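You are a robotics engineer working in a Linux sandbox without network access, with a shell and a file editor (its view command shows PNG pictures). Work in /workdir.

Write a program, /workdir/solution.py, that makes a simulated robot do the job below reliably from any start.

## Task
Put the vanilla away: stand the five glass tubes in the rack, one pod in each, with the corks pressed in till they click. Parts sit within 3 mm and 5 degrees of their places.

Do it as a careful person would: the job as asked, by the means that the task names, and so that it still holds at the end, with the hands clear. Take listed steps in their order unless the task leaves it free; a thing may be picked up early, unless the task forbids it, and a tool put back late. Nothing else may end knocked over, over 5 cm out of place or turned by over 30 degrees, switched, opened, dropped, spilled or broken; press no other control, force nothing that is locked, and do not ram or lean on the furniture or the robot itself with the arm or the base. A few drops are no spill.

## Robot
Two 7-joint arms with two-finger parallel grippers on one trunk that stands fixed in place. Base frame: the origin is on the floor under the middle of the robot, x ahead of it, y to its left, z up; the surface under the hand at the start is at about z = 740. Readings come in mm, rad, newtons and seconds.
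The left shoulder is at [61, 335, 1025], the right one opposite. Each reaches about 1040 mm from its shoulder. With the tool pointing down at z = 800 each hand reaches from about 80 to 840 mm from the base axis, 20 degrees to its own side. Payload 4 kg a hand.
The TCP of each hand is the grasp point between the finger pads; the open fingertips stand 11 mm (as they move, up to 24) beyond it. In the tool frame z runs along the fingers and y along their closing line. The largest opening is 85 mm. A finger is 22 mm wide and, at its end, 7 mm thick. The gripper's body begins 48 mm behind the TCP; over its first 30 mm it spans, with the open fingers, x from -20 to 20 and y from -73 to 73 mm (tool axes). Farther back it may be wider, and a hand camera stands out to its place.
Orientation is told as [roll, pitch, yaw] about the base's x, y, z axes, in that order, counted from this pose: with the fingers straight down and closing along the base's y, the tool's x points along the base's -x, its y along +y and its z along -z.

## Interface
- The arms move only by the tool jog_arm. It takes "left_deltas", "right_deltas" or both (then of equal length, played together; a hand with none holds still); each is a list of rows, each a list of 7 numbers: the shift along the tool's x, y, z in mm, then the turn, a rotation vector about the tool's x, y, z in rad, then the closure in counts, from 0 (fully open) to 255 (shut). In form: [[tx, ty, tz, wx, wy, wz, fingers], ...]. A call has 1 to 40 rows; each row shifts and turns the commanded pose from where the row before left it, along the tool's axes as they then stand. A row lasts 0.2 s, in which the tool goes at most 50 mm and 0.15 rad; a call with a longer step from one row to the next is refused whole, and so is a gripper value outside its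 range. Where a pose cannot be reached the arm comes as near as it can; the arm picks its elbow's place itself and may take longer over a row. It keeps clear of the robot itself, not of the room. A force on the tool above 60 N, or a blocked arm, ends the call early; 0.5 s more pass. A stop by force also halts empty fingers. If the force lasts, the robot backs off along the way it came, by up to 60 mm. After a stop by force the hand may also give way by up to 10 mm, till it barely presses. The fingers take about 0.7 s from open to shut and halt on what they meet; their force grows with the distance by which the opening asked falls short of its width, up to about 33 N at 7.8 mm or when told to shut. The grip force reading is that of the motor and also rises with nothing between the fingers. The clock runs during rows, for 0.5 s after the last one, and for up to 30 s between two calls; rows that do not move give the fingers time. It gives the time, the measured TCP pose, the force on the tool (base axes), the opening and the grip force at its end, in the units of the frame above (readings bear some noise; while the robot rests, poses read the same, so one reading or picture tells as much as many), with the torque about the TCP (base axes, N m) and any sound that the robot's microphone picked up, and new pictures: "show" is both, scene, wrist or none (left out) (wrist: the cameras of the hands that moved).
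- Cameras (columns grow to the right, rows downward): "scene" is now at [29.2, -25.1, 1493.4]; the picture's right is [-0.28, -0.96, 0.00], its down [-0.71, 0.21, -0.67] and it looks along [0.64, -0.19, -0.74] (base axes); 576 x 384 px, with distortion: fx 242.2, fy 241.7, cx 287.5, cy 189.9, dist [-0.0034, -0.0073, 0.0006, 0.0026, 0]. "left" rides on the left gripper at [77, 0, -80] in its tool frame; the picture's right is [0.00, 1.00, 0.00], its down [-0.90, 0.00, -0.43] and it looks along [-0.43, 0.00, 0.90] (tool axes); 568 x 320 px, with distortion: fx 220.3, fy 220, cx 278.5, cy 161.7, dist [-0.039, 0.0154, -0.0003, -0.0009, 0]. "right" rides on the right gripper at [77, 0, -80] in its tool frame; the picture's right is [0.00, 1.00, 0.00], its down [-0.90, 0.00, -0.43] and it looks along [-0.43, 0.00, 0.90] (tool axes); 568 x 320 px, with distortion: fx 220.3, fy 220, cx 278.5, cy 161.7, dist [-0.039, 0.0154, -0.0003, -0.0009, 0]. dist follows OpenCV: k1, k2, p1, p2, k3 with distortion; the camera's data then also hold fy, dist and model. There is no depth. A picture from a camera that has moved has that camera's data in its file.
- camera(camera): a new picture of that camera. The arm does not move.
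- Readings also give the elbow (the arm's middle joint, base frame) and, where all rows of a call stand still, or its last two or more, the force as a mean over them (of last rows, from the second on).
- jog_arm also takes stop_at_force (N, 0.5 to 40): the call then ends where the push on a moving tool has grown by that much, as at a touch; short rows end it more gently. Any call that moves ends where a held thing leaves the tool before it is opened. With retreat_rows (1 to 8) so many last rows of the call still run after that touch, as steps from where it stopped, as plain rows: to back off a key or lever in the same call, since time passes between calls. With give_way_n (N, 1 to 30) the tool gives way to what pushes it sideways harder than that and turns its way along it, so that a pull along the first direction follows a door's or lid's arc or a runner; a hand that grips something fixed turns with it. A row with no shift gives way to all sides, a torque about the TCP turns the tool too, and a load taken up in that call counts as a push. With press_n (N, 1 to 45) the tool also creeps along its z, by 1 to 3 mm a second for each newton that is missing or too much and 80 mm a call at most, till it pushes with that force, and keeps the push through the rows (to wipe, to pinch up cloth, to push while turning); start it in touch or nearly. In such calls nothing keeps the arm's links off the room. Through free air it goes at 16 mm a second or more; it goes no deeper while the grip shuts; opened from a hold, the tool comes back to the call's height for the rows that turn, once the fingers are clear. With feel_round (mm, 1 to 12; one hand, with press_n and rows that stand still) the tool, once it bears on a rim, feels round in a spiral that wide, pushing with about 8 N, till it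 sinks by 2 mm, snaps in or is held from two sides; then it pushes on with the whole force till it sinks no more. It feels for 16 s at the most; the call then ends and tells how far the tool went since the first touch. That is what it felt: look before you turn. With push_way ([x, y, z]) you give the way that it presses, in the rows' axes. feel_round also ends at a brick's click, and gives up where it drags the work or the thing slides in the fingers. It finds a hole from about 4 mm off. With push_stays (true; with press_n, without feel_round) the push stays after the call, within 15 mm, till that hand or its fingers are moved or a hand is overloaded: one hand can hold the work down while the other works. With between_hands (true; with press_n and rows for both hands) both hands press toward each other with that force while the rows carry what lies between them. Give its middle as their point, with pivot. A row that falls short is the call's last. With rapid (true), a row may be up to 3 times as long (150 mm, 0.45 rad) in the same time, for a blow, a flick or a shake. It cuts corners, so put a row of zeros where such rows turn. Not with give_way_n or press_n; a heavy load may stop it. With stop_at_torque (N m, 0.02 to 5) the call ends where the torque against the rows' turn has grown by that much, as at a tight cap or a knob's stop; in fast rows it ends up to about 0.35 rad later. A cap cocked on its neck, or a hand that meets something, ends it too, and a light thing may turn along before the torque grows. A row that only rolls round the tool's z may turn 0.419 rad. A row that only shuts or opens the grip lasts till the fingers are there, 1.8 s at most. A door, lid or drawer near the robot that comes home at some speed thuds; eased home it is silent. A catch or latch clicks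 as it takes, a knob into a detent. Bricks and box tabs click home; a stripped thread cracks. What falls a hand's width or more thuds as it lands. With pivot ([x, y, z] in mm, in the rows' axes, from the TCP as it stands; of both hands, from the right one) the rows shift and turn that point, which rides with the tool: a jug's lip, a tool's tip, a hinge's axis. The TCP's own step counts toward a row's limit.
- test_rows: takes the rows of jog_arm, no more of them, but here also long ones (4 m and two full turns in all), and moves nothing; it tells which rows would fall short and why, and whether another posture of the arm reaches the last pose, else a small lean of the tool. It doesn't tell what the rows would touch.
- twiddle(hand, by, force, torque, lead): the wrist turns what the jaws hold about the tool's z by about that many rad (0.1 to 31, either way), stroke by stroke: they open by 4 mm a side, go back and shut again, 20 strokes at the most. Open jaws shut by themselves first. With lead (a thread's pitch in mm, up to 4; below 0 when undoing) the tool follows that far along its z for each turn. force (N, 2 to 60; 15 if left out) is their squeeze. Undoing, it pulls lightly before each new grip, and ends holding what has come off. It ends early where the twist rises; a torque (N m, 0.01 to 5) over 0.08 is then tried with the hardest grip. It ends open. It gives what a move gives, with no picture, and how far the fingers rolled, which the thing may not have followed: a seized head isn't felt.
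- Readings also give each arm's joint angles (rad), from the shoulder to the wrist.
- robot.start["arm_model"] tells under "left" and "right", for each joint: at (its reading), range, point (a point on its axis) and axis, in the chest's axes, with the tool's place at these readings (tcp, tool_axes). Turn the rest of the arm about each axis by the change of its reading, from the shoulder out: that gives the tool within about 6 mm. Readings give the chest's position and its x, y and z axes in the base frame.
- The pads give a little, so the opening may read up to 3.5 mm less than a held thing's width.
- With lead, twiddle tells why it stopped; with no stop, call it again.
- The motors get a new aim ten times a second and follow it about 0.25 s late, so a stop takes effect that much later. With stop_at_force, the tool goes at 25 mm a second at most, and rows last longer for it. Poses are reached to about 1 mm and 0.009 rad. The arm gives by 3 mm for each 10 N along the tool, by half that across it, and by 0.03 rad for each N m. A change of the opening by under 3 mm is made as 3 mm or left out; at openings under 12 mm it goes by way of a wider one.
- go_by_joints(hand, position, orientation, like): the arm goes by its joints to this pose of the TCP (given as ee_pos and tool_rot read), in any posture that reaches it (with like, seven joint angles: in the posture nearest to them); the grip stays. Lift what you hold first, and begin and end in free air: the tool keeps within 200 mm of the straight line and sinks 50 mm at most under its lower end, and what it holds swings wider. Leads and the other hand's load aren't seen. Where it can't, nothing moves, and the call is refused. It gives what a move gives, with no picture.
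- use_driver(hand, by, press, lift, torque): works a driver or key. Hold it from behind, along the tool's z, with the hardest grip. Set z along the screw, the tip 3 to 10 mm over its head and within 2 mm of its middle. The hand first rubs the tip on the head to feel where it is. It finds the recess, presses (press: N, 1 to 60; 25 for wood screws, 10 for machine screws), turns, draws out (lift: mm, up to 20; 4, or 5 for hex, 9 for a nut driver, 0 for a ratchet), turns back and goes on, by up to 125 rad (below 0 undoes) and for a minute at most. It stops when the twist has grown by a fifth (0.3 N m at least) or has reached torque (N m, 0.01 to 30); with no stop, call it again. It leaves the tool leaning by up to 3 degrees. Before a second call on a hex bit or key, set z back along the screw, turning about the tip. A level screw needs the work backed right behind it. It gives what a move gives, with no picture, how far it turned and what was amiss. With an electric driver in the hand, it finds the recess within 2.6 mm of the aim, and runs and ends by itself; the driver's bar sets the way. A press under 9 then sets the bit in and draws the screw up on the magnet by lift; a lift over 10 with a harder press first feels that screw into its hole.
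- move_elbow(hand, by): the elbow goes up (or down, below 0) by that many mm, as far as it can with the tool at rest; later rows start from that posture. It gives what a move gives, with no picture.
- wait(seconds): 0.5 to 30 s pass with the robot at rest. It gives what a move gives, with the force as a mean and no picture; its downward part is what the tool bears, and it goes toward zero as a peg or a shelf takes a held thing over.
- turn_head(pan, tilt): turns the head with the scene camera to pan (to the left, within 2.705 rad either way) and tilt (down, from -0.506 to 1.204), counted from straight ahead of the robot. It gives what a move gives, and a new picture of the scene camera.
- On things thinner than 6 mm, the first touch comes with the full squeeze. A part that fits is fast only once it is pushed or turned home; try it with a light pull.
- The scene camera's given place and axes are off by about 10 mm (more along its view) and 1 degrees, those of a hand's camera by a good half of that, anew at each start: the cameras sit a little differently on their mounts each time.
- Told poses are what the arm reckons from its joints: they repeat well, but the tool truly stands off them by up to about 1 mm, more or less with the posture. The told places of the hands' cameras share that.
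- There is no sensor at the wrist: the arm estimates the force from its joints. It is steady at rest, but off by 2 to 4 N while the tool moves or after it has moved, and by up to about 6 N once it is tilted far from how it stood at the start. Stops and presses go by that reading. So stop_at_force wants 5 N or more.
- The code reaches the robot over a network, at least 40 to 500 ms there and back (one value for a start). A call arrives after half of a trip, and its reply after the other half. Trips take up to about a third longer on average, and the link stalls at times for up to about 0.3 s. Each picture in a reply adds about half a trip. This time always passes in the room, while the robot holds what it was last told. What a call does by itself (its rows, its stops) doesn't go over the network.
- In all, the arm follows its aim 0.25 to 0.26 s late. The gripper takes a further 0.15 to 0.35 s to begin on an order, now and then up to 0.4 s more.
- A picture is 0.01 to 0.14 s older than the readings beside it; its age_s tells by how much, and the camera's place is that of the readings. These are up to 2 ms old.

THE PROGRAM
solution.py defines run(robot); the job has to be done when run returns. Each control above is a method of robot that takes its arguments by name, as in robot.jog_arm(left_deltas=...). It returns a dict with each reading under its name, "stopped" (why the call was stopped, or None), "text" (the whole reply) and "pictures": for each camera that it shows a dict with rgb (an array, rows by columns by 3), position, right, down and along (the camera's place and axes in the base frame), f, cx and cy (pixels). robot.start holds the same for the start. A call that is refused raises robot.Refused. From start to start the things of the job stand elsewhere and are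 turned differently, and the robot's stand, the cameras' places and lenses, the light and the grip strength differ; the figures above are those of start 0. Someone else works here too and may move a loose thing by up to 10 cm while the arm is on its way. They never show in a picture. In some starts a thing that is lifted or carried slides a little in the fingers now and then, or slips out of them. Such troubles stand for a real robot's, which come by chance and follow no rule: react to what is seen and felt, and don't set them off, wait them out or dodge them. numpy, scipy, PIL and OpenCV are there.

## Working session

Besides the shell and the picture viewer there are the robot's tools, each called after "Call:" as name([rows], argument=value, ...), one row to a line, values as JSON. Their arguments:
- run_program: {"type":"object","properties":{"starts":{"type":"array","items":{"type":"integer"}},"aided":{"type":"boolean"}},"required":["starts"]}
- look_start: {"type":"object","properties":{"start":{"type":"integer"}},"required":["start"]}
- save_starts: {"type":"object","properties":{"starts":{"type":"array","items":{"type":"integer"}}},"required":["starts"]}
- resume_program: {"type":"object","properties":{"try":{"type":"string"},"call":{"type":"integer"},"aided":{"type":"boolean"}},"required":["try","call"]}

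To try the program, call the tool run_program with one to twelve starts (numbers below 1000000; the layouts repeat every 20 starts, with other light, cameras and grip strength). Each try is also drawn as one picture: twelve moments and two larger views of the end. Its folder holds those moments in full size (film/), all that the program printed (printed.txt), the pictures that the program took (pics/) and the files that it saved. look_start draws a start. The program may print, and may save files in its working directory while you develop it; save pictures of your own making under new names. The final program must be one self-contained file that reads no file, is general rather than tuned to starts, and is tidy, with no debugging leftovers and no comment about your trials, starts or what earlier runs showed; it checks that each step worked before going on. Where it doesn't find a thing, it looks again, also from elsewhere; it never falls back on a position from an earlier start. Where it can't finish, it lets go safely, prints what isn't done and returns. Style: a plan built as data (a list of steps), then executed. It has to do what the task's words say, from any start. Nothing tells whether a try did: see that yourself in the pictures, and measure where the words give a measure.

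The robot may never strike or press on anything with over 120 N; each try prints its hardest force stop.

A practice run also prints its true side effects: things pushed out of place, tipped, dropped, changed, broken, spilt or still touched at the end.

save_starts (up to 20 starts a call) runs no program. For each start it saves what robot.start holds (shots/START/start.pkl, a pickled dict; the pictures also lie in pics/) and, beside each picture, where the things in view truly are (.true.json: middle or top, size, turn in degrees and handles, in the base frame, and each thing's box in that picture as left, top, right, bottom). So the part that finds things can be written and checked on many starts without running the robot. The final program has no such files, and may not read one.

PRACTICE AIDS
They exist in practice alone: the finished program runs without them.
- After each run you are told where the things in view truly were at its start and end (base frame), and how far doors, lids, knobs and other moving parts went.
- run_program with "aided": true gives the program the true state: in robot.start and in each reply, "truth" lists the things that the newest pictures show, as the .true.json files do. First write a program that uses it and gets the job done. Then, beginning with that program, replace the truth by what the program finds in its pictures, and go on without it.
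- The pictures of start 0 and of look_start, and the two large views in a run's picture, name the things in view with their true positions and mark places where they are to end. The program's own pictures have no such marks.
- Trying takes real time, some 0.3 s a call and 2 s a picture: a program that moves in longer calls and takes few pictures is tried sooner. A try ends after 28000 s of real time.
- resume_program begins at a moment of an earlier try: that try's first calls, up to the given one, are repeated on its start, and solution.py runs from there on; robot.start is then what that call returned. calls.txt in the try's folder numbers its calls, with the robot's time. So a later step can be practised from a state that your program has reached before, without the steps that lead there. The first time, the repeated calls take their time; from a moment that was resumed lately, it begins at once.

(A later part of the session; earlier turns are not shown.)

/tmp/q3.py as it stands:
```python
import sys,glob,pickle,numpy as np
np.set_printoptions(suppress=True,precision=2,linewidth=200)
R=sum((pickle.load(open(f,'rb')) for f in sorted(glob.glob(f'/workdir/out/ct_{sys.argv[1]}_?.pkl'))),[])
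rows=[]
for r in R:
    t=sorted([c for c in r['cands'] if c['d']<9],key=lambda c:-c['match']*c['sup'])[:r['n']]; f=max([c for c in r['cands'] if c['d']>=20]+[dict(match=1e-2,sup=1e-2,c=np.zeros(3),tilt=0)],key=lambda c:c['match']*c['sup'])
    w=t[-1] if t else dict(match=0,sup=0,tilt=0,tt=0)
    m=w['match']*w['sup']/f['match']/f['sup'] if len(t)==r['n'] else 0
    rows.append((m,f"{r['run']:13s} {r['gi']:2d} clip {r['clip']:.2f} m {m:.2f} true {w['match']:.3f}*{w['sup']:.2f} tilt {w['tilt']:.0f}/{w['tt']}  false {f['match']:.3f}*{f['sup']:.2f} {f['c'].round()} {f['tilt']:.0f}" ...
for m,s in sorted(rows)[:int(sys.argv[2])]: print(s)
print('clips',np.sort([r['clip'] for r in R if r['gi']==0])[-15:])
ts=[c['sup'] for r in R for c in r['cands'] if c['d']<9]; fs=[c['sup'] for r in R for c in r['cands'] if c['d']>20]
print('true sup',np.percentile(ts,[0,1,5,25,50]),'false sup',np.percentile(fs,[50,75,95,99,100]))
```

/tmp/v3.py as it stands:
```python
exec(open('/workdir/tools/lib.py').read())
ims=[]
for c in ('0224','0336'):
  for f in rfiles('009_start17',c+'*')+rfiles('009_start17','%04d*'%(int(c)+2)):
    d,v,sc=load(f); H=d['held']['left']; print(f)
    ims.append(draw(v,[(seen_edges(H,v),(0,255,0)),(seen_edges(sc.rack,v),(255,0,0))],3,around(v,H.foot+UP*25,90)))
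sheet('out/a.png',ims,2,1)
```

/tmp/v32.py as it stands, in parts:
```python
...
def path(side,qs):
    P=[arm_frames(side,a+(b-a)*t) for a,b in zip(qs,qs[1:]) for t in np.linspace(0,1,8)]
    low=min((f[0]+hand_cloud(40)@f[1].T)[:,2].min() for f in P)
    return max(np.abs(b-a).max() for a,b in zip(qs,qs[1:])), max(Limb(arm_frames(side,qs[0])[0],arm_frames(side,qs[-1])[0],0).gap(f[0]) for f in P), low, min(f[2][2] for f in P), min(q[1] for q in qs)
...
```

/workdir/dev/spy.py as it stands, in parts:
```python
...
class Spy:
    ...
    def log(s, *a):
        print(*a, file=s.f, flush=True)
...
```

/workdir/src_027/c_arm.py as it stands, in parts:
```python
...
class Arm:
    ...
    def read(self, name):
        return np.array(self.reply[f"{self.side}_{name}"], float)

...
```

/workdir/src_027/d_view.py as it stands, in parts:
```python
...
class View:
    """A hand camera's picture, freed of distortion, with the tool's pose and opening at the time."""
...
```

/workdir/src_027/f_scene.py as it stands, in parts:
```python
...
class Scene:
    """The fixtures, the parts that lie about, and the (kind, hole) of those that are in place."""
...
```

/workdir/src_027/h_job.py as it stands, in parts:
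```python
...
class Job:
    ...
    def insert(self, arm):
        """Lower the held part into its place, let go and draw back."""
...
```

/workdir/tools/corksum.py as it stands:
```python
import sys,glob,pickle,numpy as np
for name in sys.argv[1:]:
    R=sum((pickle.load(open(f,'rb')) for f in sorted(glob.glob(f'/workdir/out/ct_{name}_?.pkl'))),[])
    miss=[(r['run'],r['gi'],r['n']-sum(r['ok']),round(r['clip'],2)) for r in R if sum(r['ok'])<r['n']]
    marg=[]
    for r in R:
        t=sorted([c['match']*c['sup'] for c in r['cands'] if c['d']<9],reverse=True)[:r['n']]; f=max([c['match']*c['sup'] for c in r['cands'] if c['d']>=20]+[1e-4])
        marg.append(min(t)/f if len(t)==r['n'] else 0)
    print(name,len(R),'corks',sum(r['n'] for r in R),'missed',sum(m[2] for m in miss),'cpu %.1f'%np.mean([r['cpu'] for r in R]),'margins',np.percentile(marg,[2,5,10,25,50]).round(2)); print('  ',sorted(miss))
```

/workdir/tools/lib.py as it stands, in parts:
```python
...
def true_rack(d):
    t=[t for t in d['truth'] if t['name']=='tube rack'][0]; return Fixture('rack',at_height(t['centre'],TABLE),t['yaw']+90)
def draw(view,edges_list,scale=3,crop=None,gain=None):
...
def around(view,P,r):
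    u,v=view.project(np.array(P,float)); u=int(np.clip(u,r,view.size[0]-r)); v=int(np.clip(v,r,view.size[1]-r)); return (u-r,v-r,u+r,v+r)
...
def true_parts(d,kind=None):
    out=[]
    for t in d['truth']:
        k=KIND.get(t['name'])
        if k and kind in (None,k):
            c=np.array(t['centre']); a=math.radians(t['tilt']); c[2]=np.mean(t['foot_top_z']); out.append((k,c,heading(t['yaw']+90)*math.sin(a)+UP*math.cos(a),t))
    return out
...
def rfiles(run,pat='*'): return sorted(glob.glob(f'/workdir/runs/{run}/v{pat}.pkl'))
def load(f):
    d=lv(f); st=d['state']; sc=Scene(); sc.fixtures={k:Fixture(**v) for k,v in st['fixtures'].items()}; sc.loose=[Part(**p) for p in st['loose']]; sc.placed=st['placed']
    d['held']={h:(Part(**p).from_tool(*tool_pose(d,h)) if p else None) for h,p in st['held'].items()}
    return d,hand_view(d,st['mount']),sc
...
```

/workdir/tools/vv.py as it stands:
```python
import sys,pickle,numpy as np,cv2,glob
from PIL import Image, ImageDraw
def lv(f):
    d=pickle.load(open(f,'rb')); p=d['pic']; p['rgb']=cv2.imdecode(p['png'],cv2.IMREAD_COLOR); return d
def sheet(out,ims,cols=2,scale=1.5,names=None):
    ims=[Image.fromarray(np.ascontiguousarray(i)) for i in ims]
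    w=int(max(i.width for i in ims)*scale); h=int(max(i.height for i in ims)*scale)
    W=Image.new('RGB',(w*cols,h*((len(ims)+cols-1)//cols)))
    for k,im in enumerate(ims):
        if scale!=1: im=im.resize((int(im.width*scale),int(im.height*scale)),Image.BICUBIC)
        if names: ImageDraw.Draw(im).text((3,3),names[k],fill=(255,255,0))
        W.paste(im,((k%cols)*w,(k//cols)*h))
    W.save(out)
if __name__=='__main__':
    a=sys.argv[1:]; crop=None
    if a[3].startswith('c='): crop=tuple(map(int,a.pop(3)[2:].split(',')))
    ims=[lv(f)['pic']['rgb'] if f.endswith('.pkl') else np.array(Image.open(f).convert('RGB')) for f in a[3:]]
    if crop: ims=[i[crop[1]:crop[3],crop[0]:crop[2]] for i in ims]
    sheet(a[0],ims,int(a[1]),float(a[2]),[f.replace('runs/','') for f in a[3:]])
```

View /workdir/out/map.png

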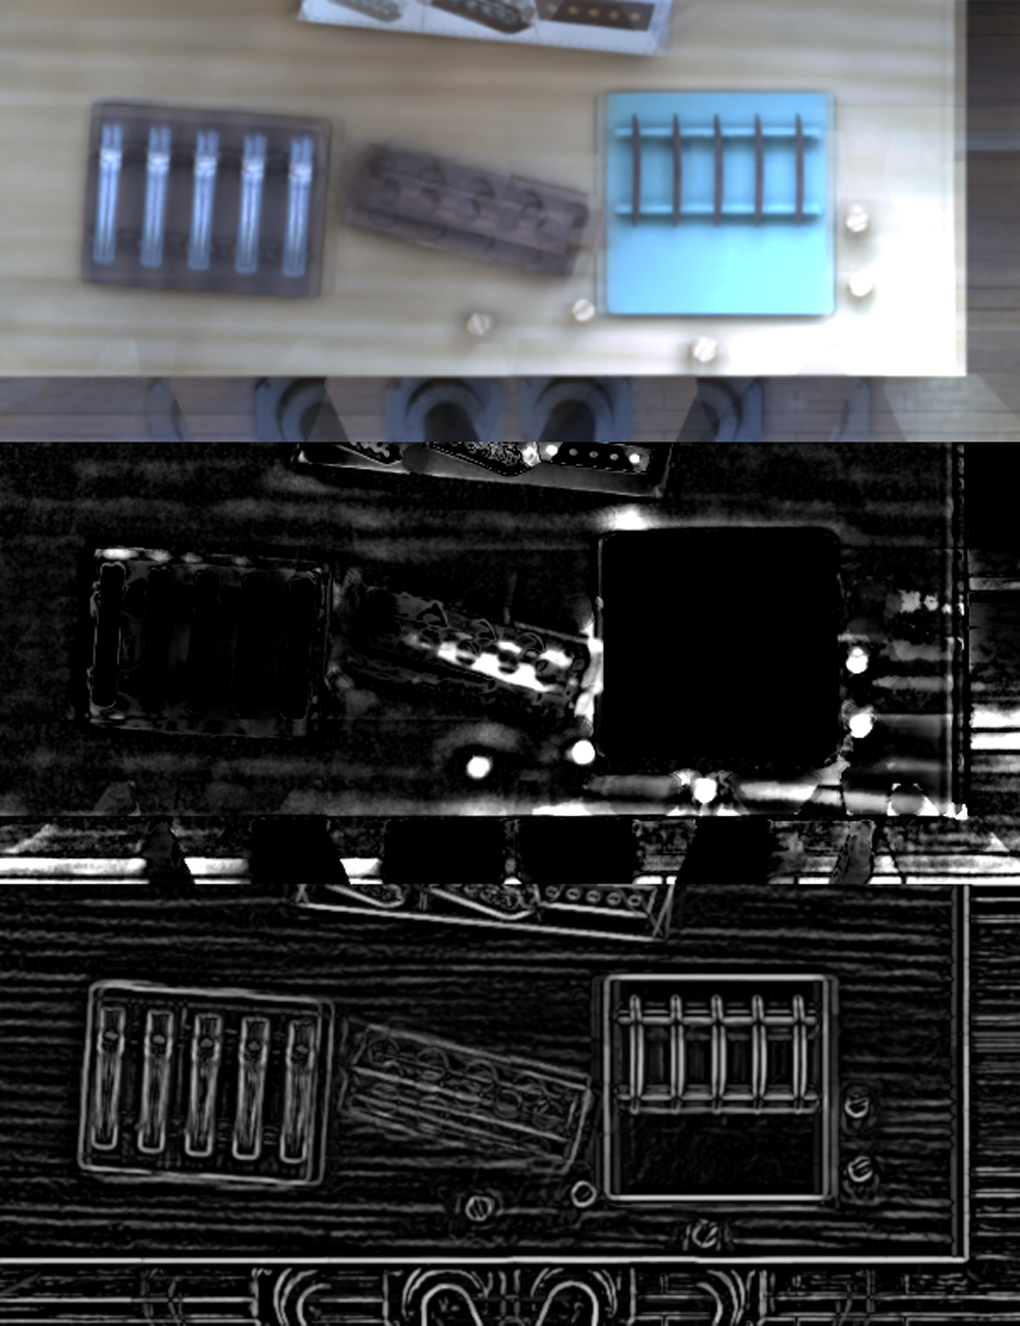

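```bash
cd /workdir && cp -r src src_tmp && python - <<'E'
import sys; sys.path.insert(0,'tools')
from ed import *
import inspect; print(inspect.getsource(sub))
E
cat > /tmp/v1a.py <<'E'
def _tint(self):
    logs = np.log(np.maximum(self.rgb, 0) + 6)
    warm = logs[(logs[..., 0] - logs[..., 2] > 0.25) & (self.free > 0)]
    tint = logs - (np.median(warm[warm.sum(1) >= np.median(warm.sum(1))], 0) if len(warm) else logs.mean((0, 1)))
    for c in (1, 0):
        tint[..., c] = np.where(self.rgb[..., c] > 245, np.maximum(tint[..., c], tint[..., c + 1]), tint[..., c])
    return tint
View.tint = cached_property(_tint); View.tint.__set_name__(View,'tint')
E
cat /tmp/v1a.py > /tmp/v3.py; cat >> /tmp/v3.py <<'E'
_id0=Scene.identify
Scene.identify=lambda self,rough,views,reach,bias:_id0(self,rough,views,6,0.0)
_pr0=proposals
def proposals(views,shapes,count,*a): return _pr0(views,shapes,count+4,*a)
E
export OMP_NUM_THREADS=1 OPENBLAS_NUM_THREADS=1; time (python tools/corktest.py v1a 0 2 /tmp/v1a.py & python tools/corktest.py v1a 1 2 /tmp/v1a.py; wait); python tools/corksum.py v1a; python /tmp/q3.py v1a 8;  ONLY=027_start7,027_start19 python tools/corktest.py t 0 1 /tmp/v3.py; python tools/corksum.py t; python /tmp/q3.py t 5
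```

```text
def sub(f,a,b):
    f='/workdir/'+f; s=open(f).read(); assert s.count(a)==1,(f,a,s.count(a)); open(f,'w').write(s.replace(a,b))

v1a 105 corks 450 missed 3 cpu 3.0 margins [0.54 0.79 1.08 1.93 3.11]
   [('011_start34', 0, 1, np.float64(0.0)), ('025_start12', 44, 1, np.float64(0.0)), ('025_start9', 20, 1, np.float64(0.0))]
025_start12   44 clip 0.00 m 0.00 true 0.131*0.19 tilt 90/90  false 0.119*0.16 [ 366. -307.  753.] 180
025_start9    20 clip 0.00 m 0.00 true 0.240*0.13 tilt 180/64  false 0.131*0.17 [413. 574. 753.] 0
027_start19    0 clip 0.00 m 0.54 true 0.174*0.14 tilt 180/69  false 0.251*0.18 [366. 502. 754.] 180
027_start19    3 clip 0.00 m 0.62 true 0.142*0.12 tilt 180/69  false 0.155*0.17 [ 370. -646.  754.] 0
027_start11    5 clip 0.03 m 0.69 true 0.216*0.16 tilt 180/66  false 0.262*0.19 [ 369. -575.  753.] 67
011_start34    0 clip 0.00 m 0.78 true 0.210*0.15 tilt 180/0  false 0.167*0.25 [667. 479. 764.] 0
015_start77    1 clip 0.02 m 0.83 true 0.221*0.22 tilt 67/64  false 0.219*0.27 [ 367. -611.  753.] 67
012_start59    0 clip 0.04 m 0.84 true 0.144*0.26 tilt 67/69  false 0.246*0.18 [366. 499. 753.] 180
clips [0.   0.   0.   0.   0.01 0.02 0.02 0.02 0.03 0.03 0.03 0.04 0.05 0.05 0.13]
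true sup [0.1  0.13 0.21 0.26 0.29] false sup [0.1  0.12 0.18 0.24 0.27]
t 4 corks 13 missed 0 cpu 7.6 margins [0.66 0.67 0.68 0.72 0.76]
   []
027_start7     5 clip 0.15 m 0.66 true 0.171*0.20 tilt 0/0  false 0.289*0.18 [ 369. -526.  753.] 67
027_start19    3 clip 0.00 m 0.74 true 0.142*0.24 tilt 67/69  false 0.155*0.30 [ 368. -637.  753.] 67
027_start19    0 clip 0.00 m 0.79 true 0.174*0.31 tilt 67/69  false 0.251*0.27 [366. 496. 753.] 67
027_start7     0 clip 0.13 m 1.32 true 0.206*0.20 tilt 0/0  false 0.158*0.19 [366. 621. 753.] 67
clips [0.   0.13]
true sup [0.2  0.2  0.2  0.23 0.27] false sup [0.18 0.23 0.3  0.31 0.31]
real	2m57.896s
user	5m43.851s
sys	0m1.558s
```

```bash
cd /workdir && grep -n -E "STEP put a pod in tube 1" runs/027_start0/log.txt; awk '/^  6(2[1-9]|[3-9][0-9]) /{p=1} p{print} /^  690 /{exit}' runs/027_start0/log.txt | grep -v "FIT find" | cut -c1-200 | tail -50
```

```text
770:STEP put a pod in tube 1 cpu 107
  659 1021.4 jog r survey 6 [683.4, -86.2, 979.1] w 85.1 F [-0.9, -1.1, 3.2] [0.03, 0.81, -0.91, 1.23, 0.99, 1.12, -1.0]  
  660 1022.2 jog r survey 1 [683.0, -86.4, 979.4] w 85.1 F [-0.9, -1.0, 3.3] [0.03, 0.81, -0.91, 1.24, 0.99, 1.12, -1.01]  
  661 PIC survey right
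  662 1023.9 jog r survey 5 [683.3, -306.5, 979.7] w 85.1 F [0.0, -0.8, 4.2] [-0.52, 0.74, -1.03, 1.46, 0.92, 0.95, -0.68]  
  663 1024.7 jog r survey 1 [683.3, -307.0, 979.6] w 85.1 F [0.3, -0.9, 4.0] [-0.52, 0.74, -1.03, 1.46, 0.92, 0.95, -0.69]  
  664 PIC survey right
  665 1026.3 jog r survey 4 [682.7, -487.0, 980.1] w 85.1 F [-0.7, 0.4, 4.0] [-0.86, 0.83, -1.12, 1.36, 0.86, 0.97, -0.29]  
  666 1027.0 jog r survey 1 [682.5, -487.0, 979.8] w 85.1 F [-0.6, 0.0, 4.2] [-0.86, 0.83, -1.12, 1.37, 0.87, 0.97, -0.3]  
  667 PIC survey right
  668 1029.1 jog r survey 6 [432.2, -487.2, 979.4] w 85.1 F [-0.1, 0.2, 2.9] [-1.71, 0.55, -1.58, 2.09, 0.71, 0.71, -0.23]  
  669 1029.9 jog r survey 1 [432.8, -487.0, 979.2] w 85.1 F [-0.2, 0.2, 2.8] [-1.7, 0.55, -1.58, 2.09, 0.71, 0.72, -0.22]  
  670 PIC survey right
STOCK rack [603.9 -55.  740. ] 6.3
STOCK table [749.4 -40.  740. ] 0.0
STOCK board [ 611.3 -346.7  740. ] -0.6
STOCK tray [641.7 269.8 740. ] -7.5
STOCK card [857.6 -62.1 740. ] 10.3
STOCK pod [ 736.7 -167.1  748. ] 0
STOCK cork [ 473.1 -213.2  753.3] 0
STOCK cork [ 427.8 -360.2  753.8] 0
STOCK cork [ 654.  -523.1  753.7] 0
STOCK cork [ 448.7 -276.2  753.4] 0
STOCK cork [ 483.1 -161.8  753.4] 0
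  671 1066.4 jog r take 27 [723.5, -301.5, 862.9] w 21.4 F [-0.4, -1.3, 3.1] [0.23, 1.29, 1.21, 0.41, -1.09, 1.83, -2.86]  
HINDERED the right arm does not reach its pose with the elbow up
  672 1075.9 jog r take 40 [650.8, -128.5, 962.5] w 21.4 F [0.5, -1.2, 1.7] [0.42, 1.08, 0.71, 0.41, -0.65, 1.92, 1.55]  
  673 1078.8 jog r take 12 [642.2, -69.6, 962.3] w 21.4 F [0.8, -1.4, 1.6] [0.5, 1.07, 0.57, 0.4, -0.52, 1.86, 2.96]  
  674 1080.0 jog r take 3 [667.7, -59.4, 862.7] w 21.4 F [1.0, 0.7, 3.5] [0.49, 1.21, 0.53, 0.4, -0.51, 1.72, 2.96]  
  675 1080.8 jog r take 1 [667.3, -59.1, 862.3] w 21.4 F [0.3, -0.3, 2.8] [0.49, 1.21, 0.53, 0.41, -0.51, 1.71, 2.96]  
  676 PIC take right
FIT check_rack rack 0.53 [603.6 -55.1 740. ]  err [ 0.6 -0.1] 0.2
FIT look_again pod 0.69 [ 723.1 -172.9  742.1] tilt 90 err [ 9.1 -3.9 -8.4] 87.8deg foot [ 83.3 -58.6 -20.1] (tilt 100)
FIT check pod 0.68 [ 722.4 -173.   742.1] tilt 90 err [ 8.4 -4.  -8.4] 87.7deg foot [ 82.6 -58.6 -20.1] (tilt 100)
  677 1088.5 jog r take 24 [748.0, -168.6, 834.2] w 21.4 F [-0.9, -0.6, 2.8] [0.39, 1.26, 0.88, 0.47, -0.82, 1.57, 0.13]  
HINDERED the right arm does not reach its pose with the elbow up
TROUBLE Hindered the right arm does not reach its pose with the elbow up
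  678 1094.5 jog r witness 24 [591.3, -294.0, 971.6] w 9.2 F [-1.0, -0.5, 2.4] [-0.77, 0.58, -0.71, 1.74, -0.44, 0.7, 3.06]  
  679 1095.3 jog r witness 1 [591.3, -294.0, 971.9] w 9.2 F [-1.0, -0.8, 2.3] [-0.77, 0.58, -0.71, 1.74, -0.44, 0.7, 3.06]  
  680 PIC witness right
DARK 0.11 err [  1.5 -44.4   0. ] 2.0deg foot [  3.  -42.6  -0. ] (tilt 2)
  681 1097.2 jog l survey 5 [384.1, 325.2, 979.0] w 84.8 F [1.8, -0.8, 2.0] [-1.82, 0.3, -2.06, 2.31, 0.64, 0.63, -0.66]  
  682 1098.0 jog l survey 1 [384.4, 325.6, 979.3] w 84.8 F [1.9, -0.9, 2.0] [-1.82, 0.31, -2.06, 2.31, 0.63, 0.63, -0.66]  
  683 PIC survey left
  684 1100.5 jog l survey 5 [385.1, 106.2, 979.4] w 84.8 F [0.1, -0.3, 2.1] [-1.63, -0.15, -2.32, 2.08, 0.28, 0.64, -0.91]  
  685 1102.4 jog l ease 3 [385.1, 104.9, 1109.8] w 84.8 F [0.1, -1.8, 2.1] [-1.46, 0.01, -2.26, 1.76, 0.36, 1.11, -0.91]  
  686 1105.3 go_ l ease 0 [384.2, 106.0, 1110.4] w 84.8 F [1.5, 0.2, 1.6] [-0.73, 0.16, -1.68, 1.74, 0.49, 1.18, -1.05]  
  687 1106.9 go_ l ease 0 [384.6, 105.7, 1109.8] w 84.8 F [1.1, -0.7, 1.3] [-0.54, 0.3, -1.71, 1.75, 0.72, 1.31, -1.3]  
  688 1108.2 jog l ease 3 [384.2, 105.7, 979.5] w 84.8 F [1.4, -1.2, 1.8] [-0.21, 0.36, -1.35, 2.07, 0.94, 0.99, -1.63]  
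  689 1108.9 jog l survey 1 [384.3, 105.4, 979.4] w 84.8 F [0.8, -0.9, 2.1] [-0.21, 0.37, -1.35, 2.07, 0.94, 0.99, -1.63]  
  690 PIC survey left
```

```bash
cd /workdir && awk '/^  7(3[0-9]|[4-9][0-9]) /{p=1} p{print} /^  825 /{exit}' runs/027_start0/log.txt | grep -v -E "FIT find| survey |STOCK (table|tray|card|cork|board)" | cut -c1-220 
```

```text
  732 1164.1 jog r ease 3 [384.1, -513.7, 1109.8] w 85.1 F [-1.0, -2.1, 2.8] [-1.92, 0.74, -2.1, 1.82, 0.72, 1.29, -0.22]  
  733 1166.5 go_ r ease 0 [384.7, -513.5, 1109.9] w 85.1 F [-1.8, 0.7, 3.5] [-2.31, 0.36, -1.95, 1.82, 0.19, 1.05, 0.35]  
  734 1167.7 jog r ease 3 [384.7, -513.9, 980.4] w 85.1 F [-0.1, -0.5, 3.8] [-2.0, 0.37, -1.54, 2.14, 0.26, 0.61, 0.36]  
STOCK rack [604.1 -55.3 740. ] 6.3
STOCK pod [ 705.1 -170.1  752.5] 0
  737 1201.6 jog r take 25 [700.6, -69.6, 978.2] w 22.4 F [-0.1, -0.3, 2.2] [0.09, 1.18, -1.36, 0.46, 0.99, 1.7, 2.55]  
  738 1203.0 jog r ease 4 [645.6, -84.9, 1110.4] w 22.4 F [-0.2, -0.9, 2.1] [0.1, 0.99, -1.41, 0.38, 0.96, 1.91, 2.52]  
  739 1205.0 go_ r ease 0 [646.0, -84.0, 1110.1] w 22.4 F [-0.1, -0.1, 2.9] [0.15, 0.94, -0.98, 0.35, 0.59, 1.87, 2.61]  
  740 1206.7 go_ r ease 0 [646.6, -84.6, 1110.2] w 22.4 F [-0.5, -0.7, 3.1] [0.17, 0.88, -0.59, 0.37, 0.23, 1.83, 2.67]  
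  741 1208.3 jog r ease 4 [701.1, -68.6, 978.4] w 22.4 F [-0.3, 0.8, 3.5] [0.16, 1.05, -0.57, 0.47, 0.25, 1.59, 2.71]  
  742 1209.4 jog r take 2 [701.1, -69.2, 898.7] w 22.4 F [-0.4, 0.7, 1.3] [0.11, 1.07, -0.56, 0.7, 0.25, 1.35, 2.71]  
  743 1210.2 jog r take 1 [701.0, -69.0, 898.3] w 22.4 F [-0.4, 0.7, 1.7] [0.11, 1.07, -0.56, 0.7, 0.25, 1.35, 2.71]  
  744 PIC take right
FIT check_rack rack 0.63 [603.6 -55.7 740. ]  err [ 0.6 -0.7] 0.2
FIT look_again pod 0.39 [ 713.2 -173.   742.6] tilt 90 err [-0.8 -4.  -7.9] 88.3deg foot [-59.5 -75.7 -19.6] (tilt 100)
FIT check pod 0.39 [ 713.7 -172.8  742.6] tilt 90 err [-0.3 -3.8 -7.9] 88.3deg foot [-58.9 -75.4 -19.6] (tilt 100)
  745 1217.7 jog r take 24 [738.4, -170.1, 834.1] w 22.4 F [0.5, 0.2, 3.0] [0.24, 1.16, 0.06, 0.57, -0.06, 1.41, -0.12]  
  746 1218.5 jog r take 1 [738.3, -170.1, 834.3] w 22.4 F [0.7, 0.2, 2.9] [0.24, 1.16, 0.06, 0.57, -0.06, 1.41, -0.11]  
  747 PIC take right
FIT check_rack rack 0.48 [602.5 -55.1 740. ]  err [-0.5 -0.1] 0.0
FIT look_again pod 0.35 [ 714.1 -170.3  741.9] tilt 90 err [ 0.1 -1.3 -8.6] 86.0deg foot [-58.8 -70.3 -20.1] (tilt 100)
FIT check pod 0.39 [ 714.3 -170.   741.9] tilt 90 err [ 0.3 -1.  -8.6] 86.1deg foot [-58.6 -70.  -20.1] (tilt 100)
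  748 1222.1 jog r closeon 4 [739.5, -168.9, 791.4] w 22.4 F [0.5, -0.8, 1.8] [0.25, 1.2, 0.07, 0.61, -0.07, 1.33, -0.15]  
  749 1223.8 jog r closeon 4 [739.8, -169.1, 764.0] w 22.4 F [1.1, -1.6, 2.5] [0.25, 1.23, 0.07, 0.63, -0.07, 1.28, -0.15]  
FEEL closeon  drop 28.0 left 0.6
  750 1224.8 jog r closeon 2 [739.7, -169.1, 764.0] w 22.4 F [1.1, -1.5, 2.5] [0.25, 1.23, 0.07, 0.63, -0.07, 1.28, -0.15]  
  751 1225.6 jog r closeon 1 [739.7, -169.2, 764.0] w 22.4 F [1.0, -1.6, 2.4] [0.25, 1.23, 0.07, 0.63, -0.07, 1.28, -0.15]  
  752 PIC closeon right
FIT check pod 0.30 [ 714.1 -169.6  742. ] tilt 90 err [ 0.1 -0.6 -8.5] 86.0deg foot [-58.7 -69.5 -20.1] (tilt 100)
  753 1227.1 jog r closeon 1 [739.6, -169.0, 764.1] w 4.3 F [0.8, -1.2, 2.6] [0.25, 1.23, 0.07, 0.63, -0.07, 1.28, -0.15]  
  754 1228.2 jog r closeon 2 [739.4, -169.2, 813.4] w 4.3 F [0.5, 0.9, 1.3] [0.25, 1.18, 0.07, 0.58, -0.06, 1.38, -0.15]  
  755 1230.5 jog r lineup 4 [692.1, -180.6, 986.7] w 4.3 F [0.0, -1.0, 1.4] [0.25, 0.92, 0.06, 0.59, -0.05, 1.63, -0.16]  
  756 1232.1 jog r lineup 4 [660.8, -184.0, 1074.1] w 4.3 F [-0.3, 0.4, 2.7] [0.33, 0.61, 0.08, 0.94, 0.06, 1.39, -0.1]  
  757 1233.5 jog r lineup 4 [645.6, -180.3, 1073.7] w 4.3 F [-1.7, 0.2, 3.0] [0.41, 0.32, 0.08, 1.58, 0.28, 0.66, -0.03]  
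  758 1235.2 jog r lineup 4 [628.3, -177.1, 1074.1] w 4.3 F [-1.7, -0.3, 3.8] [-0.48, 0.3, -0.77, 1.98, 0.02, 0.0, 0.64]  
  759 1236.8 jog r lineup 4 [614.4, -174.1, 1074.2] w 4.3 F [-2.1, -0.4, 3.4] [-1.02, 0.99, -1.45, 2.03, 0.37, -0.07, 0.87]  
  760 1238.1 jog r lineup 3 [606.7, -172.2, 1073.3] w 4.3 F [-1.0, -1.4, 4.9] [-1.02, 1.55, -1.67, 1.94, 0.52, 0.16, 1.02]  
  761 1238.8 jog r ease 1 [606.7, -172.4, 1109.3] w 4.3 F [-0.6, -1.1, 5.3] [-1.02, 1.48, -1.72, 1.92, 0.48, 0.18, 0.98]  
  762 1241.0 go_ r ease 0 [606.9, -171.6, 1110.0] w 4.3 F [-1.9, -0.4, 4.7] [-1.04, 1.2, -1.52, 2.07, 0.84, -0.2, 0.53]  
  763 1243.2 go_ r ease 0 [606.4, -171.2, 1109.7] w 4.3 F [-2.2, -0.2, 5.1] [-0.98, 0.94, -1.2, 2.09, 1.22, -0.58, 0.01]  
  764 1245.3 go_ r ease 0 [606.6, -171.3, 1109.8] w 4.3 F [-1.1, -1.1, 3.9] [-0.79, 0.77, -0.78, 1.93, 1.57, -0.97, -0.48]  
  765 1246.1 jog r ease 1 [606.0, -171.2, 1073.9] w 4.3 F [-1.3, -0.9, 5.4] [-0.78, 0.85, -0.76, 1.95, 1.56, -0.97, -0.38]  
  766 1247.0 jog r lineup 1 [606.9, -170.7, 1032.1] w 4.3 F [-1.3, 0.8, 5.0] [-0.75, 0.95, -0.72, 1.96, 1.55, -0.97, -0.27]  
  767 1252.0 jog l witness 18 [560.9, -14.1, 971.6] w 9.2 F [1.5, -1.5, 1.7] [-0.12, 0.63, -0.99, 1.82, 1.17, 0.43, 0.78]  
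  768 1253.5 jog l witness 1 [560.6, -15.4, 971.4] w 9.2 F [1.0, -1.9, 2.6] [-0.12, 0.63, -0.98, 1.82, 1.17, 0.43, 0.78]  
  769 PIC witness left
  770 1254.4 jog r lineup 1 [606.5, -171.2, 1032.3] w 4.3 F [-1.0, 0.1, 5.0] [-0.75, 0.95, -0.72, 1.96, 1.55, -0.97, -0.27]  
  771 PIC lineup right
FIT follow_rack rack 0.49 [601.9 -55.6 740. ]  err [-1.1 -0.6] 0.2
RACK err [ 0.  -0.5] 0.2
FIT in_hand pod 0.31 [ 612.4 -160.3 1007. ] tilt 10 err [-1.6 -1.3 -1. ] 14.4deg foot [-17.9  -5.   -0.8] (tilt 9)
HELD pod ADOPTED prior err [ 3.3  7.2 -1.2] 8.9deg foot [-5.7 12.4 -2.1] (tilt 9)
  772 1255.7 jog r lineup 2 [607.8, -166.8, 1030.1] w 4.3 F [-0.1, -1.1, 5.7] [-0.74, 1.11, -0.74, 1.93, 1.54, -1.08, -0.1]  
  773 1256.5 jog l witness 1 [559.7, -14.7, 971.8] w 9.2 F [0.1, -1.8, 1.5] [-0.12, 0.63, -0.98, 1.82, 1.17, 0.43, 0.78]  
  774 1257.3 jog l witness 1 [559.7, -14.8, 971.8] w 9.2 F [-0.1, -1.9, 1.6] [-0.12, 0.63, -0.98, 1.82, 1.17, 0.43, 0.78]  
  775 PIC witness left
  776 1258.2 jog r lineup 1 [607.9, -166.9, 1029.8] w 4.3 F [-0.2, -1.2, 5.7] [-0.74, 1.11, -0.74, 1.94, 1.54, -1.08, -0.1]  
  777 PIC lineup right
FIT follow_rack rack 0.50 [602.4 -55.6 740. ]  err [-0.6 -0.6] 0.2
RACK err [-0.3 -0.5] 0.2
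FIT in_hand pod 0.32 [ 616.5 -152.1 1007.8] tilt 0 err [-1.5 -0.1 -0.2] 4.4deg foot [-6.1  2.2 -0.4] (tilt 4)
HELD pod kept prior err [-1.8 -0.7 -1.1] 4.1deg foot [-6.   1.6 -1.2] (tilt 4)
  778 1259.5 jog r lineup 2 [607.9, -166.9, 1029.9] w 4.3 F [0.0, -1.1, 5.8] [-0.74, 1.11, -0.74, 1.94, 1.54, -1.08, -0.1]  
  779 1264.2 jog r insert 11 [607.5, -165.3, 928.1] w 4.3 F [-2.2, -1.9, 11.1] [-0.7, 1.34, -0.65, 1.86, 1.61, -1.12, 0.04]  
FEEL insert pod drop 105.2 left 3.4
  780 1265.8 jog r insert 1 [607.4, -165.3, 928.3] w 18.2 F [-1.4, -0.9, 5.4] [-0.7, 1.34, -0.65, 1.86, 1.61, -1.12, 0.04]  
  781 1266.8 jog r insert 2 [581.7, -214.1, 925.1] w 18.2 F [-2.6, 1.0, 5.1] [-0.8, 1.32, -0.6, 1.89, 1.72, -1.18, 0.0]  
  782 1267.8 jog l witness 1 [559.7, -14.7, 971.8] w 9.2 F [0.7, -1.3, 2.4] [-0.12, 0.63, -0.98, 1.82, 1.17, 0.43, 0.78]  
  783 1268.5 jog l witness 1 [559.7, -14.7, 971.8] w 9.2 F [0.5, -1.4, 2.2] [-0.12, 0.63, -0.98, 1.82, 1.17, 0.43, 0.78]  
  784 PIC witness left
DARK 0.57 err [-3.9 -4.   0. ] 4.0deg foot [-7.7 -1.4 -0.2] (tilt 4)
STEP let go cpu 225
STEP set a cork in tube 1 cpu 225
  785 1273.3 jog l park 18 [539.9, 450.7, 999.6] w 9.2 F [0.5, -1.5, 1.3] [-0.79, 0.4, -0.7, 1.65, 0.26, 0.93, 0.04]  
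  786 1277.0 jog r take 15 [429.1, -77.5, 859.5] w 38.9 F [-0.2, -0.3, 3.6] [0.37, 0.52, -0.59, 2.12, 1.23, 0.65, -1.91]  
  787 1277.8 jog r take 1 [429.0, -77.9, 859.7] w 38.9 F [-0.5, -0.7, 4.0] [0.37, 0.52, -0.6, 2.12, 1.23, 0.65, -1.9]  
  788 PIC take right
FIT check_rack rack 0.56 [604.  -54.7 740. ]  err [1.  0.3] 0.2
FIT look_again cork 0.44 [ 472.3 -213.6  753.5] tilt 0 err [ 0.3 -0.6  0. ] 0.0deg foot [ 0.3 -0.6  0. ] (tilt 0)
FIT check cork 0.44 [ 472.3 -213.6  753.5] tilt 0 err [ 0.3 -0.6  0. ] 0.0deg foot [ 0.3 -0.6  0. ] (tilt 0)
  789 1281.7 jog r take 9 [466.2, -213.6, 842.6] w 38.9 F [0.0, 0.8, 2.2] [0.68, 0.43, 0.36, 2.32, 0.68, 0.02, -1.05]  
  790 1283.5 jog r ease 6 [466.1, -212.9, 1110.8] w 38.9 F [-0.9, -0.5, 3.5] [0.29, -0.03, -0.1, 1.77, 0.2, 0.99, -0.47]  
  791 1285.8 go_ r ease 0 [466.5, -213.6, 1109.6] w 38.9 F [-0.3, -1.3, 1.8] [0.34, 0.01, -0.16, 1.75, 0.35, 1.05, -0.62]  
  792 1289.2 go_ r ease 0 [466.5, -213.8, 1110.1] w 38.9 F [-1.0, -0.6, 1.9] [-0.51, 0.11, -1.16, 1.72, 0.57, 1.15, -0.81]  
  793 1291.3 go_ r ease 0 [466.5, -214.1, 1109.7] w 38.9 F [-0.3, -1.0, 3.4] [-0.98, 0.31, -1.72, 1.75, 0.65, 1.15, -0.88]  
  794 1293.3 jog r ease 6 [466.2, -214.0, 842.0] w 38.9 F [-0.7, 0.0, 3.4] [-0.14, 0.53, -0.71, 2.28, 1.57, 0.52, -1.89]  
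  795 1294.0 jog r take 1 [466.1, -213.7, 841.6] w 38.9 F [-0.6, 0.1, 3.3] [-0.14, 0.54, -0.71, 2.28, 1.58, 0.52, -1.9]  
  796 PIC take right
FIT check_rack rack 0.37 [604.1 -54.7 740. ]  err [1.1 0.3] 0.1
FIT look_again cork 0.46 [ 472.2 -213.3  753.9] tilt 0 err [ 0.2 -0.3  0.4] 0.0deg foot [ 0.2 -0.3  0.4] (tilt 0)
FIT check cork 0.46 [ 472.2 -213.3  753.8] tilt 0 err [ 0.2 -0.3  0.3] 0.0deg foot [ 0.2 -0.3  0.3] (tilt 0)
  797 1296.5 jog r closeon 4 [465.4, -212.5, 800.2] w 38.9 F [0.0, 0.6, 3.4] [-0.1, 0.67, -0.69, 2.32, 1.86, 0.6, -2.17]  
  798 1297.5 jog r closeon 2 [466.8, -214.1, 800.3] w 38.9 F [0.2, 0.9, 3.7] [-0.1, 0.67, -0.69, 2.32, 1.86, 0.59, -2.16]  
  799 1298.4 jog r closeon 2 [467.1, -213.0, 800.5] w 38.9 F [-0.1, 0.8, 3.7] [-0.12, 0.67, -0.69, 2.32, 1.88, 0.59, -2.17]  
  800 1299.4 jog r closeon 2 [465.7, -213.7, 800.3] w 38.9 F [0.8, 0.1, 3.6] [-0.1, 0.67, -0.69, 2.32, 1.86, 0.59, -2.17]  
  801 1301.1 jog r closeon 4 [465.6, -213.6, 773.1] w 38.9 F [-1.4, 0.3, 4.2] [-0.1, 0.78, -0.69, 2.33, 2.0, 0.67, -2.28]  
FEEL closeon  drop 28.0 left 0.8
  802 1302.1 jog r closeon 2 [465.6, -213.7, 773.3] w 38.9 F [-1.3, 0.3, 4.2] [-0.1, 0.78, -0.69, 2.33, 2.0, 0.67, -2.29]  
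  803 1303.1 jog r closeon 2 [465.6, -213.7, 773.3] w 38.9 F [-1.4, 0.3, 4.1] [-0.1, 0.78, -0.69, 2.33, 2.0, 0.67, -2.29]  
  804 1304.1 jog r closeon 2 [466.8, -212.9, 773.2] w 38.9 F [-1.5, 0.2, 4.1] [-0.1, 0.78, -0.69, 2.33, 1.99, 0.67, -2.28]  
  805 1304.8 jog r closeon 1 [466.8, -212.9, 773.2] w 38.9 F [-1.5, 0.2, 4.1] [-0.1, 0.78, -0.69, 2.33, 1.99, 0.67, -2.28]  
  806 PIC closeon right
FIT check cork 0.43 [ 471.7 -213.3  753.8] tilt 0 err [-0.3 -0.3  0.3] 0.0deg foot [-0.3 -0.3  0.3] (tilt 0)
  807 1306.2 jog r closeon 1 [466.8, -212.9, 773.2] w 26.7 F [-1.5, 0.3, 4.2] [-0.1, 0.78, -0.69, 2.33, 1.99, 0.67, -2.28]  
  808 1307.1 jog r closeon 2 [467.4, -212.4, 823.3] w 26.7 F [-0.7, 0.2, 1.4] [-0.11, 0.59, -0.69, 2.3, 1.7, 0.54, -2.02]  
  809 1310.9 jog r lineup 13 [610.8, -153.5, 983.7] w 26.7 F [-2.0, 0.6, 3.4] [-0.53, 0.92, -1.43, 1.52, 0.92, 1.06, -0.01]  
  810 1311.6 jog r lineup 1 [611.0, -154.1, 972.9] w 26.7 F [-0.9, -1.0, 4.3] [-0.53, 0.93, -1.41, 1.53, 0.93, 1.03, -0.02]  
  811 1312.4 jog r lineup 1 [611.1, -154.0, 972.9] w 26.7 F [-1.1, -1.0, 4.3] [-0.53, 0.93, -1.41, 1.53, 0.93, 1.03, -0.02]  
  812 PIC lineup right
FIT follow_rack rack 0.59 [603.7 -55.3 740. ]  err [ 0.7 -0.3] 0.1
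RACK err [ 0.2 -0.4] 0.1
FIT in_hand cork 0.36 [ 611.8 -152.7  947.8] tilt 5 err [-2.2 -3.7 -5.7] 4.5deg foot [-2.9 -4.6 -5.7] (tilt 0)
HELD cork ADOPTED prior err [ 0.5 -0.8  0.1] 0.1deg foot [ 0.5 -0.8  0.1] (tilt 0)
  813 1313.6 jog r lineup 2 [612.8, -152.8, 978.0] w 26.7 F [-2.4, 0.0, 4.0] [-0.58, 0.94, -1.44, 1.59, 0.96, 0.94, -0.04]  
  814 1314.6 jog r lineup 2 [611.6, -153.1, 978.8] w 26.7 F [-1.3, 0.4, 3.3] [-0.59, 0.93, -1.44, 1.6, 0.96, 0.94, -0.05]  
  815 1317.1 jog r insert 9 [611.0, -152.9, 949.9] w 26.7 F [-1.3, 0.4, 4.4] [-0.58, 0.96, -1.4, 1.65, 1.01, 0.88, -0.08] stopped in row 9 (right hand): the force on the tool changed 
FEEL insert cork drop 36.0 left 7.1
  816 1318.1 jog r insert 1 [611.0, -152.9, 949.9] w 35.6 F [-1.3, 0.5, 3.6] [-0.58, 0.96, -1.4, 1.65, 1.01, 0.88, -0.08]  
  817 1319.3 jog r insert 3 [594.0, -174.7, 1007.8] w 35.6 F [-0.4, -0.2, 4.1] [-0.67, 0.89, -1.51, 1.61, 0.89, 0.98, -0.0]  
STEP let go cpu 228
STEP press the cork of tube 1 till it clicks cpu 228
  818 1320.6 jog r press 1 [613.3, -150.9, 995.0] w 0.0 F [-0.9, 0.6, 3.9] [-0.52, 0.9, -1.42, 1.49, 0.9, 1.07, -0.02]  
  819 1321.6 jog r press 2 [613.3, -150.6, 974.3] w 0.0 F [-0.1, -0.9, 3.7] [-0.51, 0.91, -1.39, 1.53, 0.92, 1.02, -0.03]  
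  820 1323.1 jog r press 6 [614.2, -150.5, 968.3] w 0.0 F [0.8, -0.7, 2.7] [-0.52, 0.92, -1.38, 1.54, 0.93, 0.99, -0.04] stopped in row 5 (right hand): the force on the tool changed 
FEEL press  drop 23.0 left 17.0
  821 1323.9 jog r press 1 [613.2, -151.3, 995.2] w 0.0 F [-0.5, 0.3, 3.1] [-0.52, 0.89, -1.41, 1.49, 0.88, 1.06, -0.0]  
TROUBLE Lost the cork is not felt where it should be
  822 1326.9 jog r witness 12 [552.2, -283.5, 995.1] w 9.9 F [-1.4, 0.0, 4.3] [-1.08, 1.15, -1.85, 1.97, 1.27, 0.97, 1.27]  
  823 1328.1 jog r ease 3 [552.7, -282.9, 1110.9] w 9.9 F [-1.4, -0.2, 3.7] [-1.07, 1.02, -2.04, 1.72, 1.04, 1.19, 1.39]  
  824 1330.4 go_ r ease 0 [553.3, -284.4, 1110.1] w 9.9 F [-2.3, -1.6, 2.5] [-1.16, 0.72, -1.68, 1.63, 0.51, 0.98, 1.86]  
  825 1332.7 go_ r ease 0 [553.6, -283.7, 1109.9] w 9.9 F [-1.9, -0.3, 3.4] [-1.22, 0.42, -1.38, 1.72, -0.02, 0.78, 2.29]  
```

```bash
cd /workdir && cat > /tmp/q4.py <<'E'
exec(open('/workdir/tools/lib.py').read())
F=[f for f in rfiles('027_start0') if 805<int(os.path.basename(f)[1:5])<1021 and 'survey' not in f]
ims=[]
for f in F:
    d,v,sc=load(f); r=true_rack(d) if any(t['name']=='tube rack' for t in d['truth']) else None
    print(os.path.basename(f),[(P[1].tolist(),P[3]['tilt']) for P in true_parts(d,'cork') if P[1][2]>800], (r.centre,r.normal) if r else None)
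for f in F:
    n=int(os.path.basename(f)[1:5])
    if n in (812,) or ('witness' in f and len(ims)<2):
        d,v,sc=load(f); P=[P for P in true_parts(d,'cork') if P[1][2]>800][0]
        ims.append(draw(v,[],5,around(v,P[1],65)))
cv2.imwrite('/workdir/out/a.png',np.hstack(ims)[...,::-1])
E
python /tmp/q4.py; grep -h "HELD cork" runs/02[2567]*/log.txt runs/015*/log.txt | awk '{print $3}' | sort | uniq -c;  grep -B1 "HELD cork ADOPTED" runs/02[2567]*/log.txt runs/015*/log.txt runs/012*/log.txt| grep -v '^--' | sed 's/runs\///; s/\/log.txt//' | cut -c1-170
```

```text
v0806_closeon_right.pkl [] (array([603., -55., 740.]), 6.0)
v0812_lineup_right.pkl [([614.0, -149.0, 953.5], 0)] (array([603., -55., 740.]), 6.0)
v0829_witness_right.pkl [([612.0, -154.0, 925.0], 35)] (array([603., -55., 740.]), 6.0)
v0879_take_right.pkl [([612.0, -154.0, 925.0], 35)] (array([603., -55., 740.]), 6.0)
v0882_take_right.pkl [([612.0, -154.0, 925.0], 35)] (array([603., -55., 740.]), 6.0)
v0887_closeon_right.pkl [([612.0, -154.0, 925.0], 35)] (array([603., -55., 740.]), 6.0)
v0893_lineup_right.pkl [([612.0, -154.0, 925.0], 35), ([614.0, -150.0, 956.5], 0)] (array([603., -55., 740.]), 6.0)
v0904_lineup_right.pkl [([610.0, -158.0, 925.0], 37), ([614.0, -151.0, 955.5], 15)] (array([603., -55., 740.]), 6.0)
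v1006_lineup_right.pkl [([613.0, -152.0, 924.5], 22), ([614.0, -152.0, 956.5], 16)] (array([603., -55., 740.]), 6.0)
v1009_lineup_right.pkl [([613.0, -152.0, 924.5], 22), ([618.0, -144.0, 966.0], 19)] (array([603., -55., 740.]), 6.0)
v1012_lineup_right.pkl [([613.0, -152.0, 924.5], 22), ([615.0, -148.0, 958.5], 23)] (array([603., -55., 740.]), 6.0)
v1020_lineup_right.pkl [([618.0, -159.0, 924.5], 18), ([615.0, -149.0, 955.5], 23)] (array([621., -62., 740.]), -2.0)
      6 ADOPTED
    185 kept
022_start81-FIT in_hand cork 0.44 [553.5 117.7 950.1] tilt 0 err [ 0.5 -1.3 -1.4] 0.4deg foot [ 0.6 -1.2 -1.4] (tilt 0)
022_start81:HELD cork ADOPTED prior err [1.6 0.3 2.7] 0.1deg foot [1.6 0.3 2.7] (tilt 0)
027_start0-FIT in_hand cork 0.36 [ 611.8 -152.7  947.8] tilt 5 err [-2.2 -3.7 -5.7] 4.5deg foot [-2.9 -4.6 -5.7] (tilt 0)
027_start0:HELD cork ADOPTED prior err [ 0.5 -0.8  0.1] 0.1deg foot [ 0.5 -0.8  0.1] (tilt 0)
027_start0-FIT in_hand cork 0.33 [ 610.5 -158.3  944.7] tilt 3 err [ -3.5  -6.3 -11.8] 15.6deg foot [ -6.8  -4.9 -12.3] (tilt 16)
027_start0:HELD cork ADOPTED prior err [ 0.7  0.9 -3. ] 16.2deg foot [-3.   1.8 -3.5] (tilt 16)
027_start0-FIT in_hand cork 0.31 [ 616.7 -145.9  960.9] tilt 4 err [-1.3 -1.9 -5.1] 18.4deg foot [-5.2 -0.  -5.8] (tilt 19)
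027_start0:HELD cork ADOPTED prior err [ -4.   -6.8 -12. ] 19.1deg foot [ -8.3  -5.8 -12.7] (tilt 19)
015_start66-FIT in_hand cork 0.42 [621.  -39.3 949.1] tilt 4 err [-1.   2.7 -5.4] 3.7deg foot [-0.5  2.  -5.4] (tilt 0)
015_start66:HELD cork ADOPTED prior err [ 0.3  1.  -0.7] 0.3deg foot [ 0.3  1.  -0.7] (tilt 0)
015_start73-FIT in_hand cork 0.34 [598.9 -38.6 947.8] tilt 8 err [-0.1 -0.6 -5.2] 8.5deg foot [ 1.3  0.9 -5. ] (tilt 0)
015_start73:HELD cork ADOPTED prior err [0.6 0.1 0.8] 0.2deg foot [0.5 0.1 0.8] (tilt 0)
012_start43-FIT in_hand cork 0.43 [597.2   3.  949.8] tilt 2 err [ 0.2 -1.   0.3] 2.2deg foot [ 0.6 -0.7  0.3] (tilt 0)
012_start43:HELD cork ADOPTED prior err [ 0.2 -0.9  3.9] 0.1deg foot [ 0.2 -1.   3.9] (tilt 0)
012_start48-FIT in_hand cork 0.41 [ 590.3 -134.6  956.9] tilt 5 err [0.3 0.4 4.4] 3.9deg foot [-0.3 -0.3  4.4] (tilt 1)
012_start48:HELD cork ADOPTED prior err [ 0.1  0.2 -0.1] 0.7deg foot [ 0.3  0.2 -0.1] (tilt 1)
```

View /workdir/out/a.png

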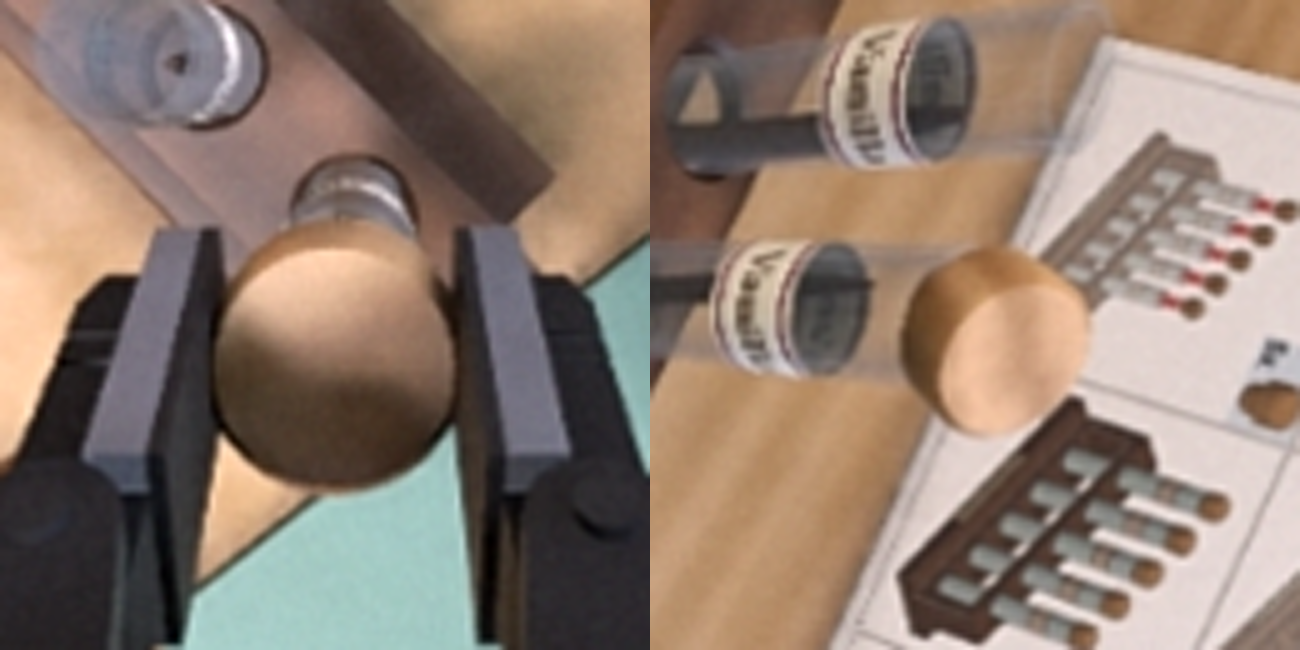

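```bash
cd /workdir && ls dev; sed -n 815,822p runs/027_start0/calls.txt | cut -c1-150; grep -h "FEEL insert cork" runs/02[2567]*/log.txt runs/015*/log.txt | awk '{print $NF}' | python -c "
import sys,numpy as np; a=np.array([float(l) for l in sys.stdin]); print(len(a),np.histogram(a,[-2,1,2,3,4,5,6,7,8,10,12,15,40]))"; grep -h "FEEL press" runs/02[2567]*/log.txt runs/015*/log.txt | awk '{print $NF}' | python -c "
import sys,numpy as np; a=np.array([float(l) for l in sys.stdin]); print(len(a),np.histogram(a,[-2,1,3,5,6,7,8,9,10,11,12,15,40]))"; grep -A9 "FEEL press" runs/027_start3/log.txt | head -12 | cut -c1-200
```

```text
inject.py
jam.py
solution_aided_old.py
spy.py
spy_plain.py
x_aided_old.py
815 1317.1 s jog_arm
816 1318.1 s jog_arm
817 1319.3 s jog_arm
818 1320.6 s jog_arm
819 1321.6 s jog_arm
820 1323.1 s jog_arm
821 1323.9 s jog_arm
822 1326.9 s jog_arm
187 (array([ 2,  4, 26, 90, 33,  2,  3,  1,  0,  0, 23,  3]), array([-2,  1,  2,  3,  4,  5,  6,  7,  8, 10, 12, 15, 40]))
181 (array([  1,   0,   0,   0,   0,  15, 107,  57,   0,   0,   0,   1]), array([-2,  1,  3,  5,  6,  7,  8,  9, 10, 11, 12, 15, 40]))
FEEL press  drop 23.0 left 8.6
  587 890.2 jog r press 1 [588.0, -141.5, 960.1] w 0.0 F [-1.0, -0.9, 5.2] [-0.47, 0.74, -1.2, 1.68, 0.84, 0.8, -0.26]  
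  588 891.0 jog r press 1 [588.0, -141.1, 960.0] w 0.0 F [-0.4, -2.6, 8.5] [-0.46, 0.74, -1.19, 1.69, 0.84, 0.8, -0.26]  
  589 891.8 jog r press 1 [588.2, -140.8, 959.8] w 0.0 F [-1.5, -3.0, 13.2] [-0.46, 0.74, -1.19, 1.69, 0.85, 0.79, -0.26]  
  590 892.6 jog r press 1 [588.5, -141.0, 959.6] w 0.0 F [-2.0, -3.3, 16.2] [-0.46, 0.74, -1.19, 1.69, 0.85, 0.79, -0.26]  
  591 893.4 jog r press 1 [588.9, -140.3, 959.3] w 0.0 F [-2.8, -3.6, 19.6] [-0.46, 0.74, -1.19, 1.69, 0.85, 0.79, -0.26]  
  592 894.2 jog r press 1 [589.0, -140.7, 958.3] w 0.0 F [-2.2, -4.8, 23.0] [-0.46, 0.74, -1.18, 1.7, 0.85, 0.78, -0.27]  HEARD snap
  593 895.2 jog r press 2 [585.2, -144.0, 981.3] w 0.0 F [0.0, -1.1, 1.0] [-0.48, 0.71, -1.23, 1.66, 0.79, 0.85, -0.22]  
STEP let go cpu 126
STEP set a cork in tube 2 cpu 126
--
FEEL press  drop 23.0 left 8.3
```

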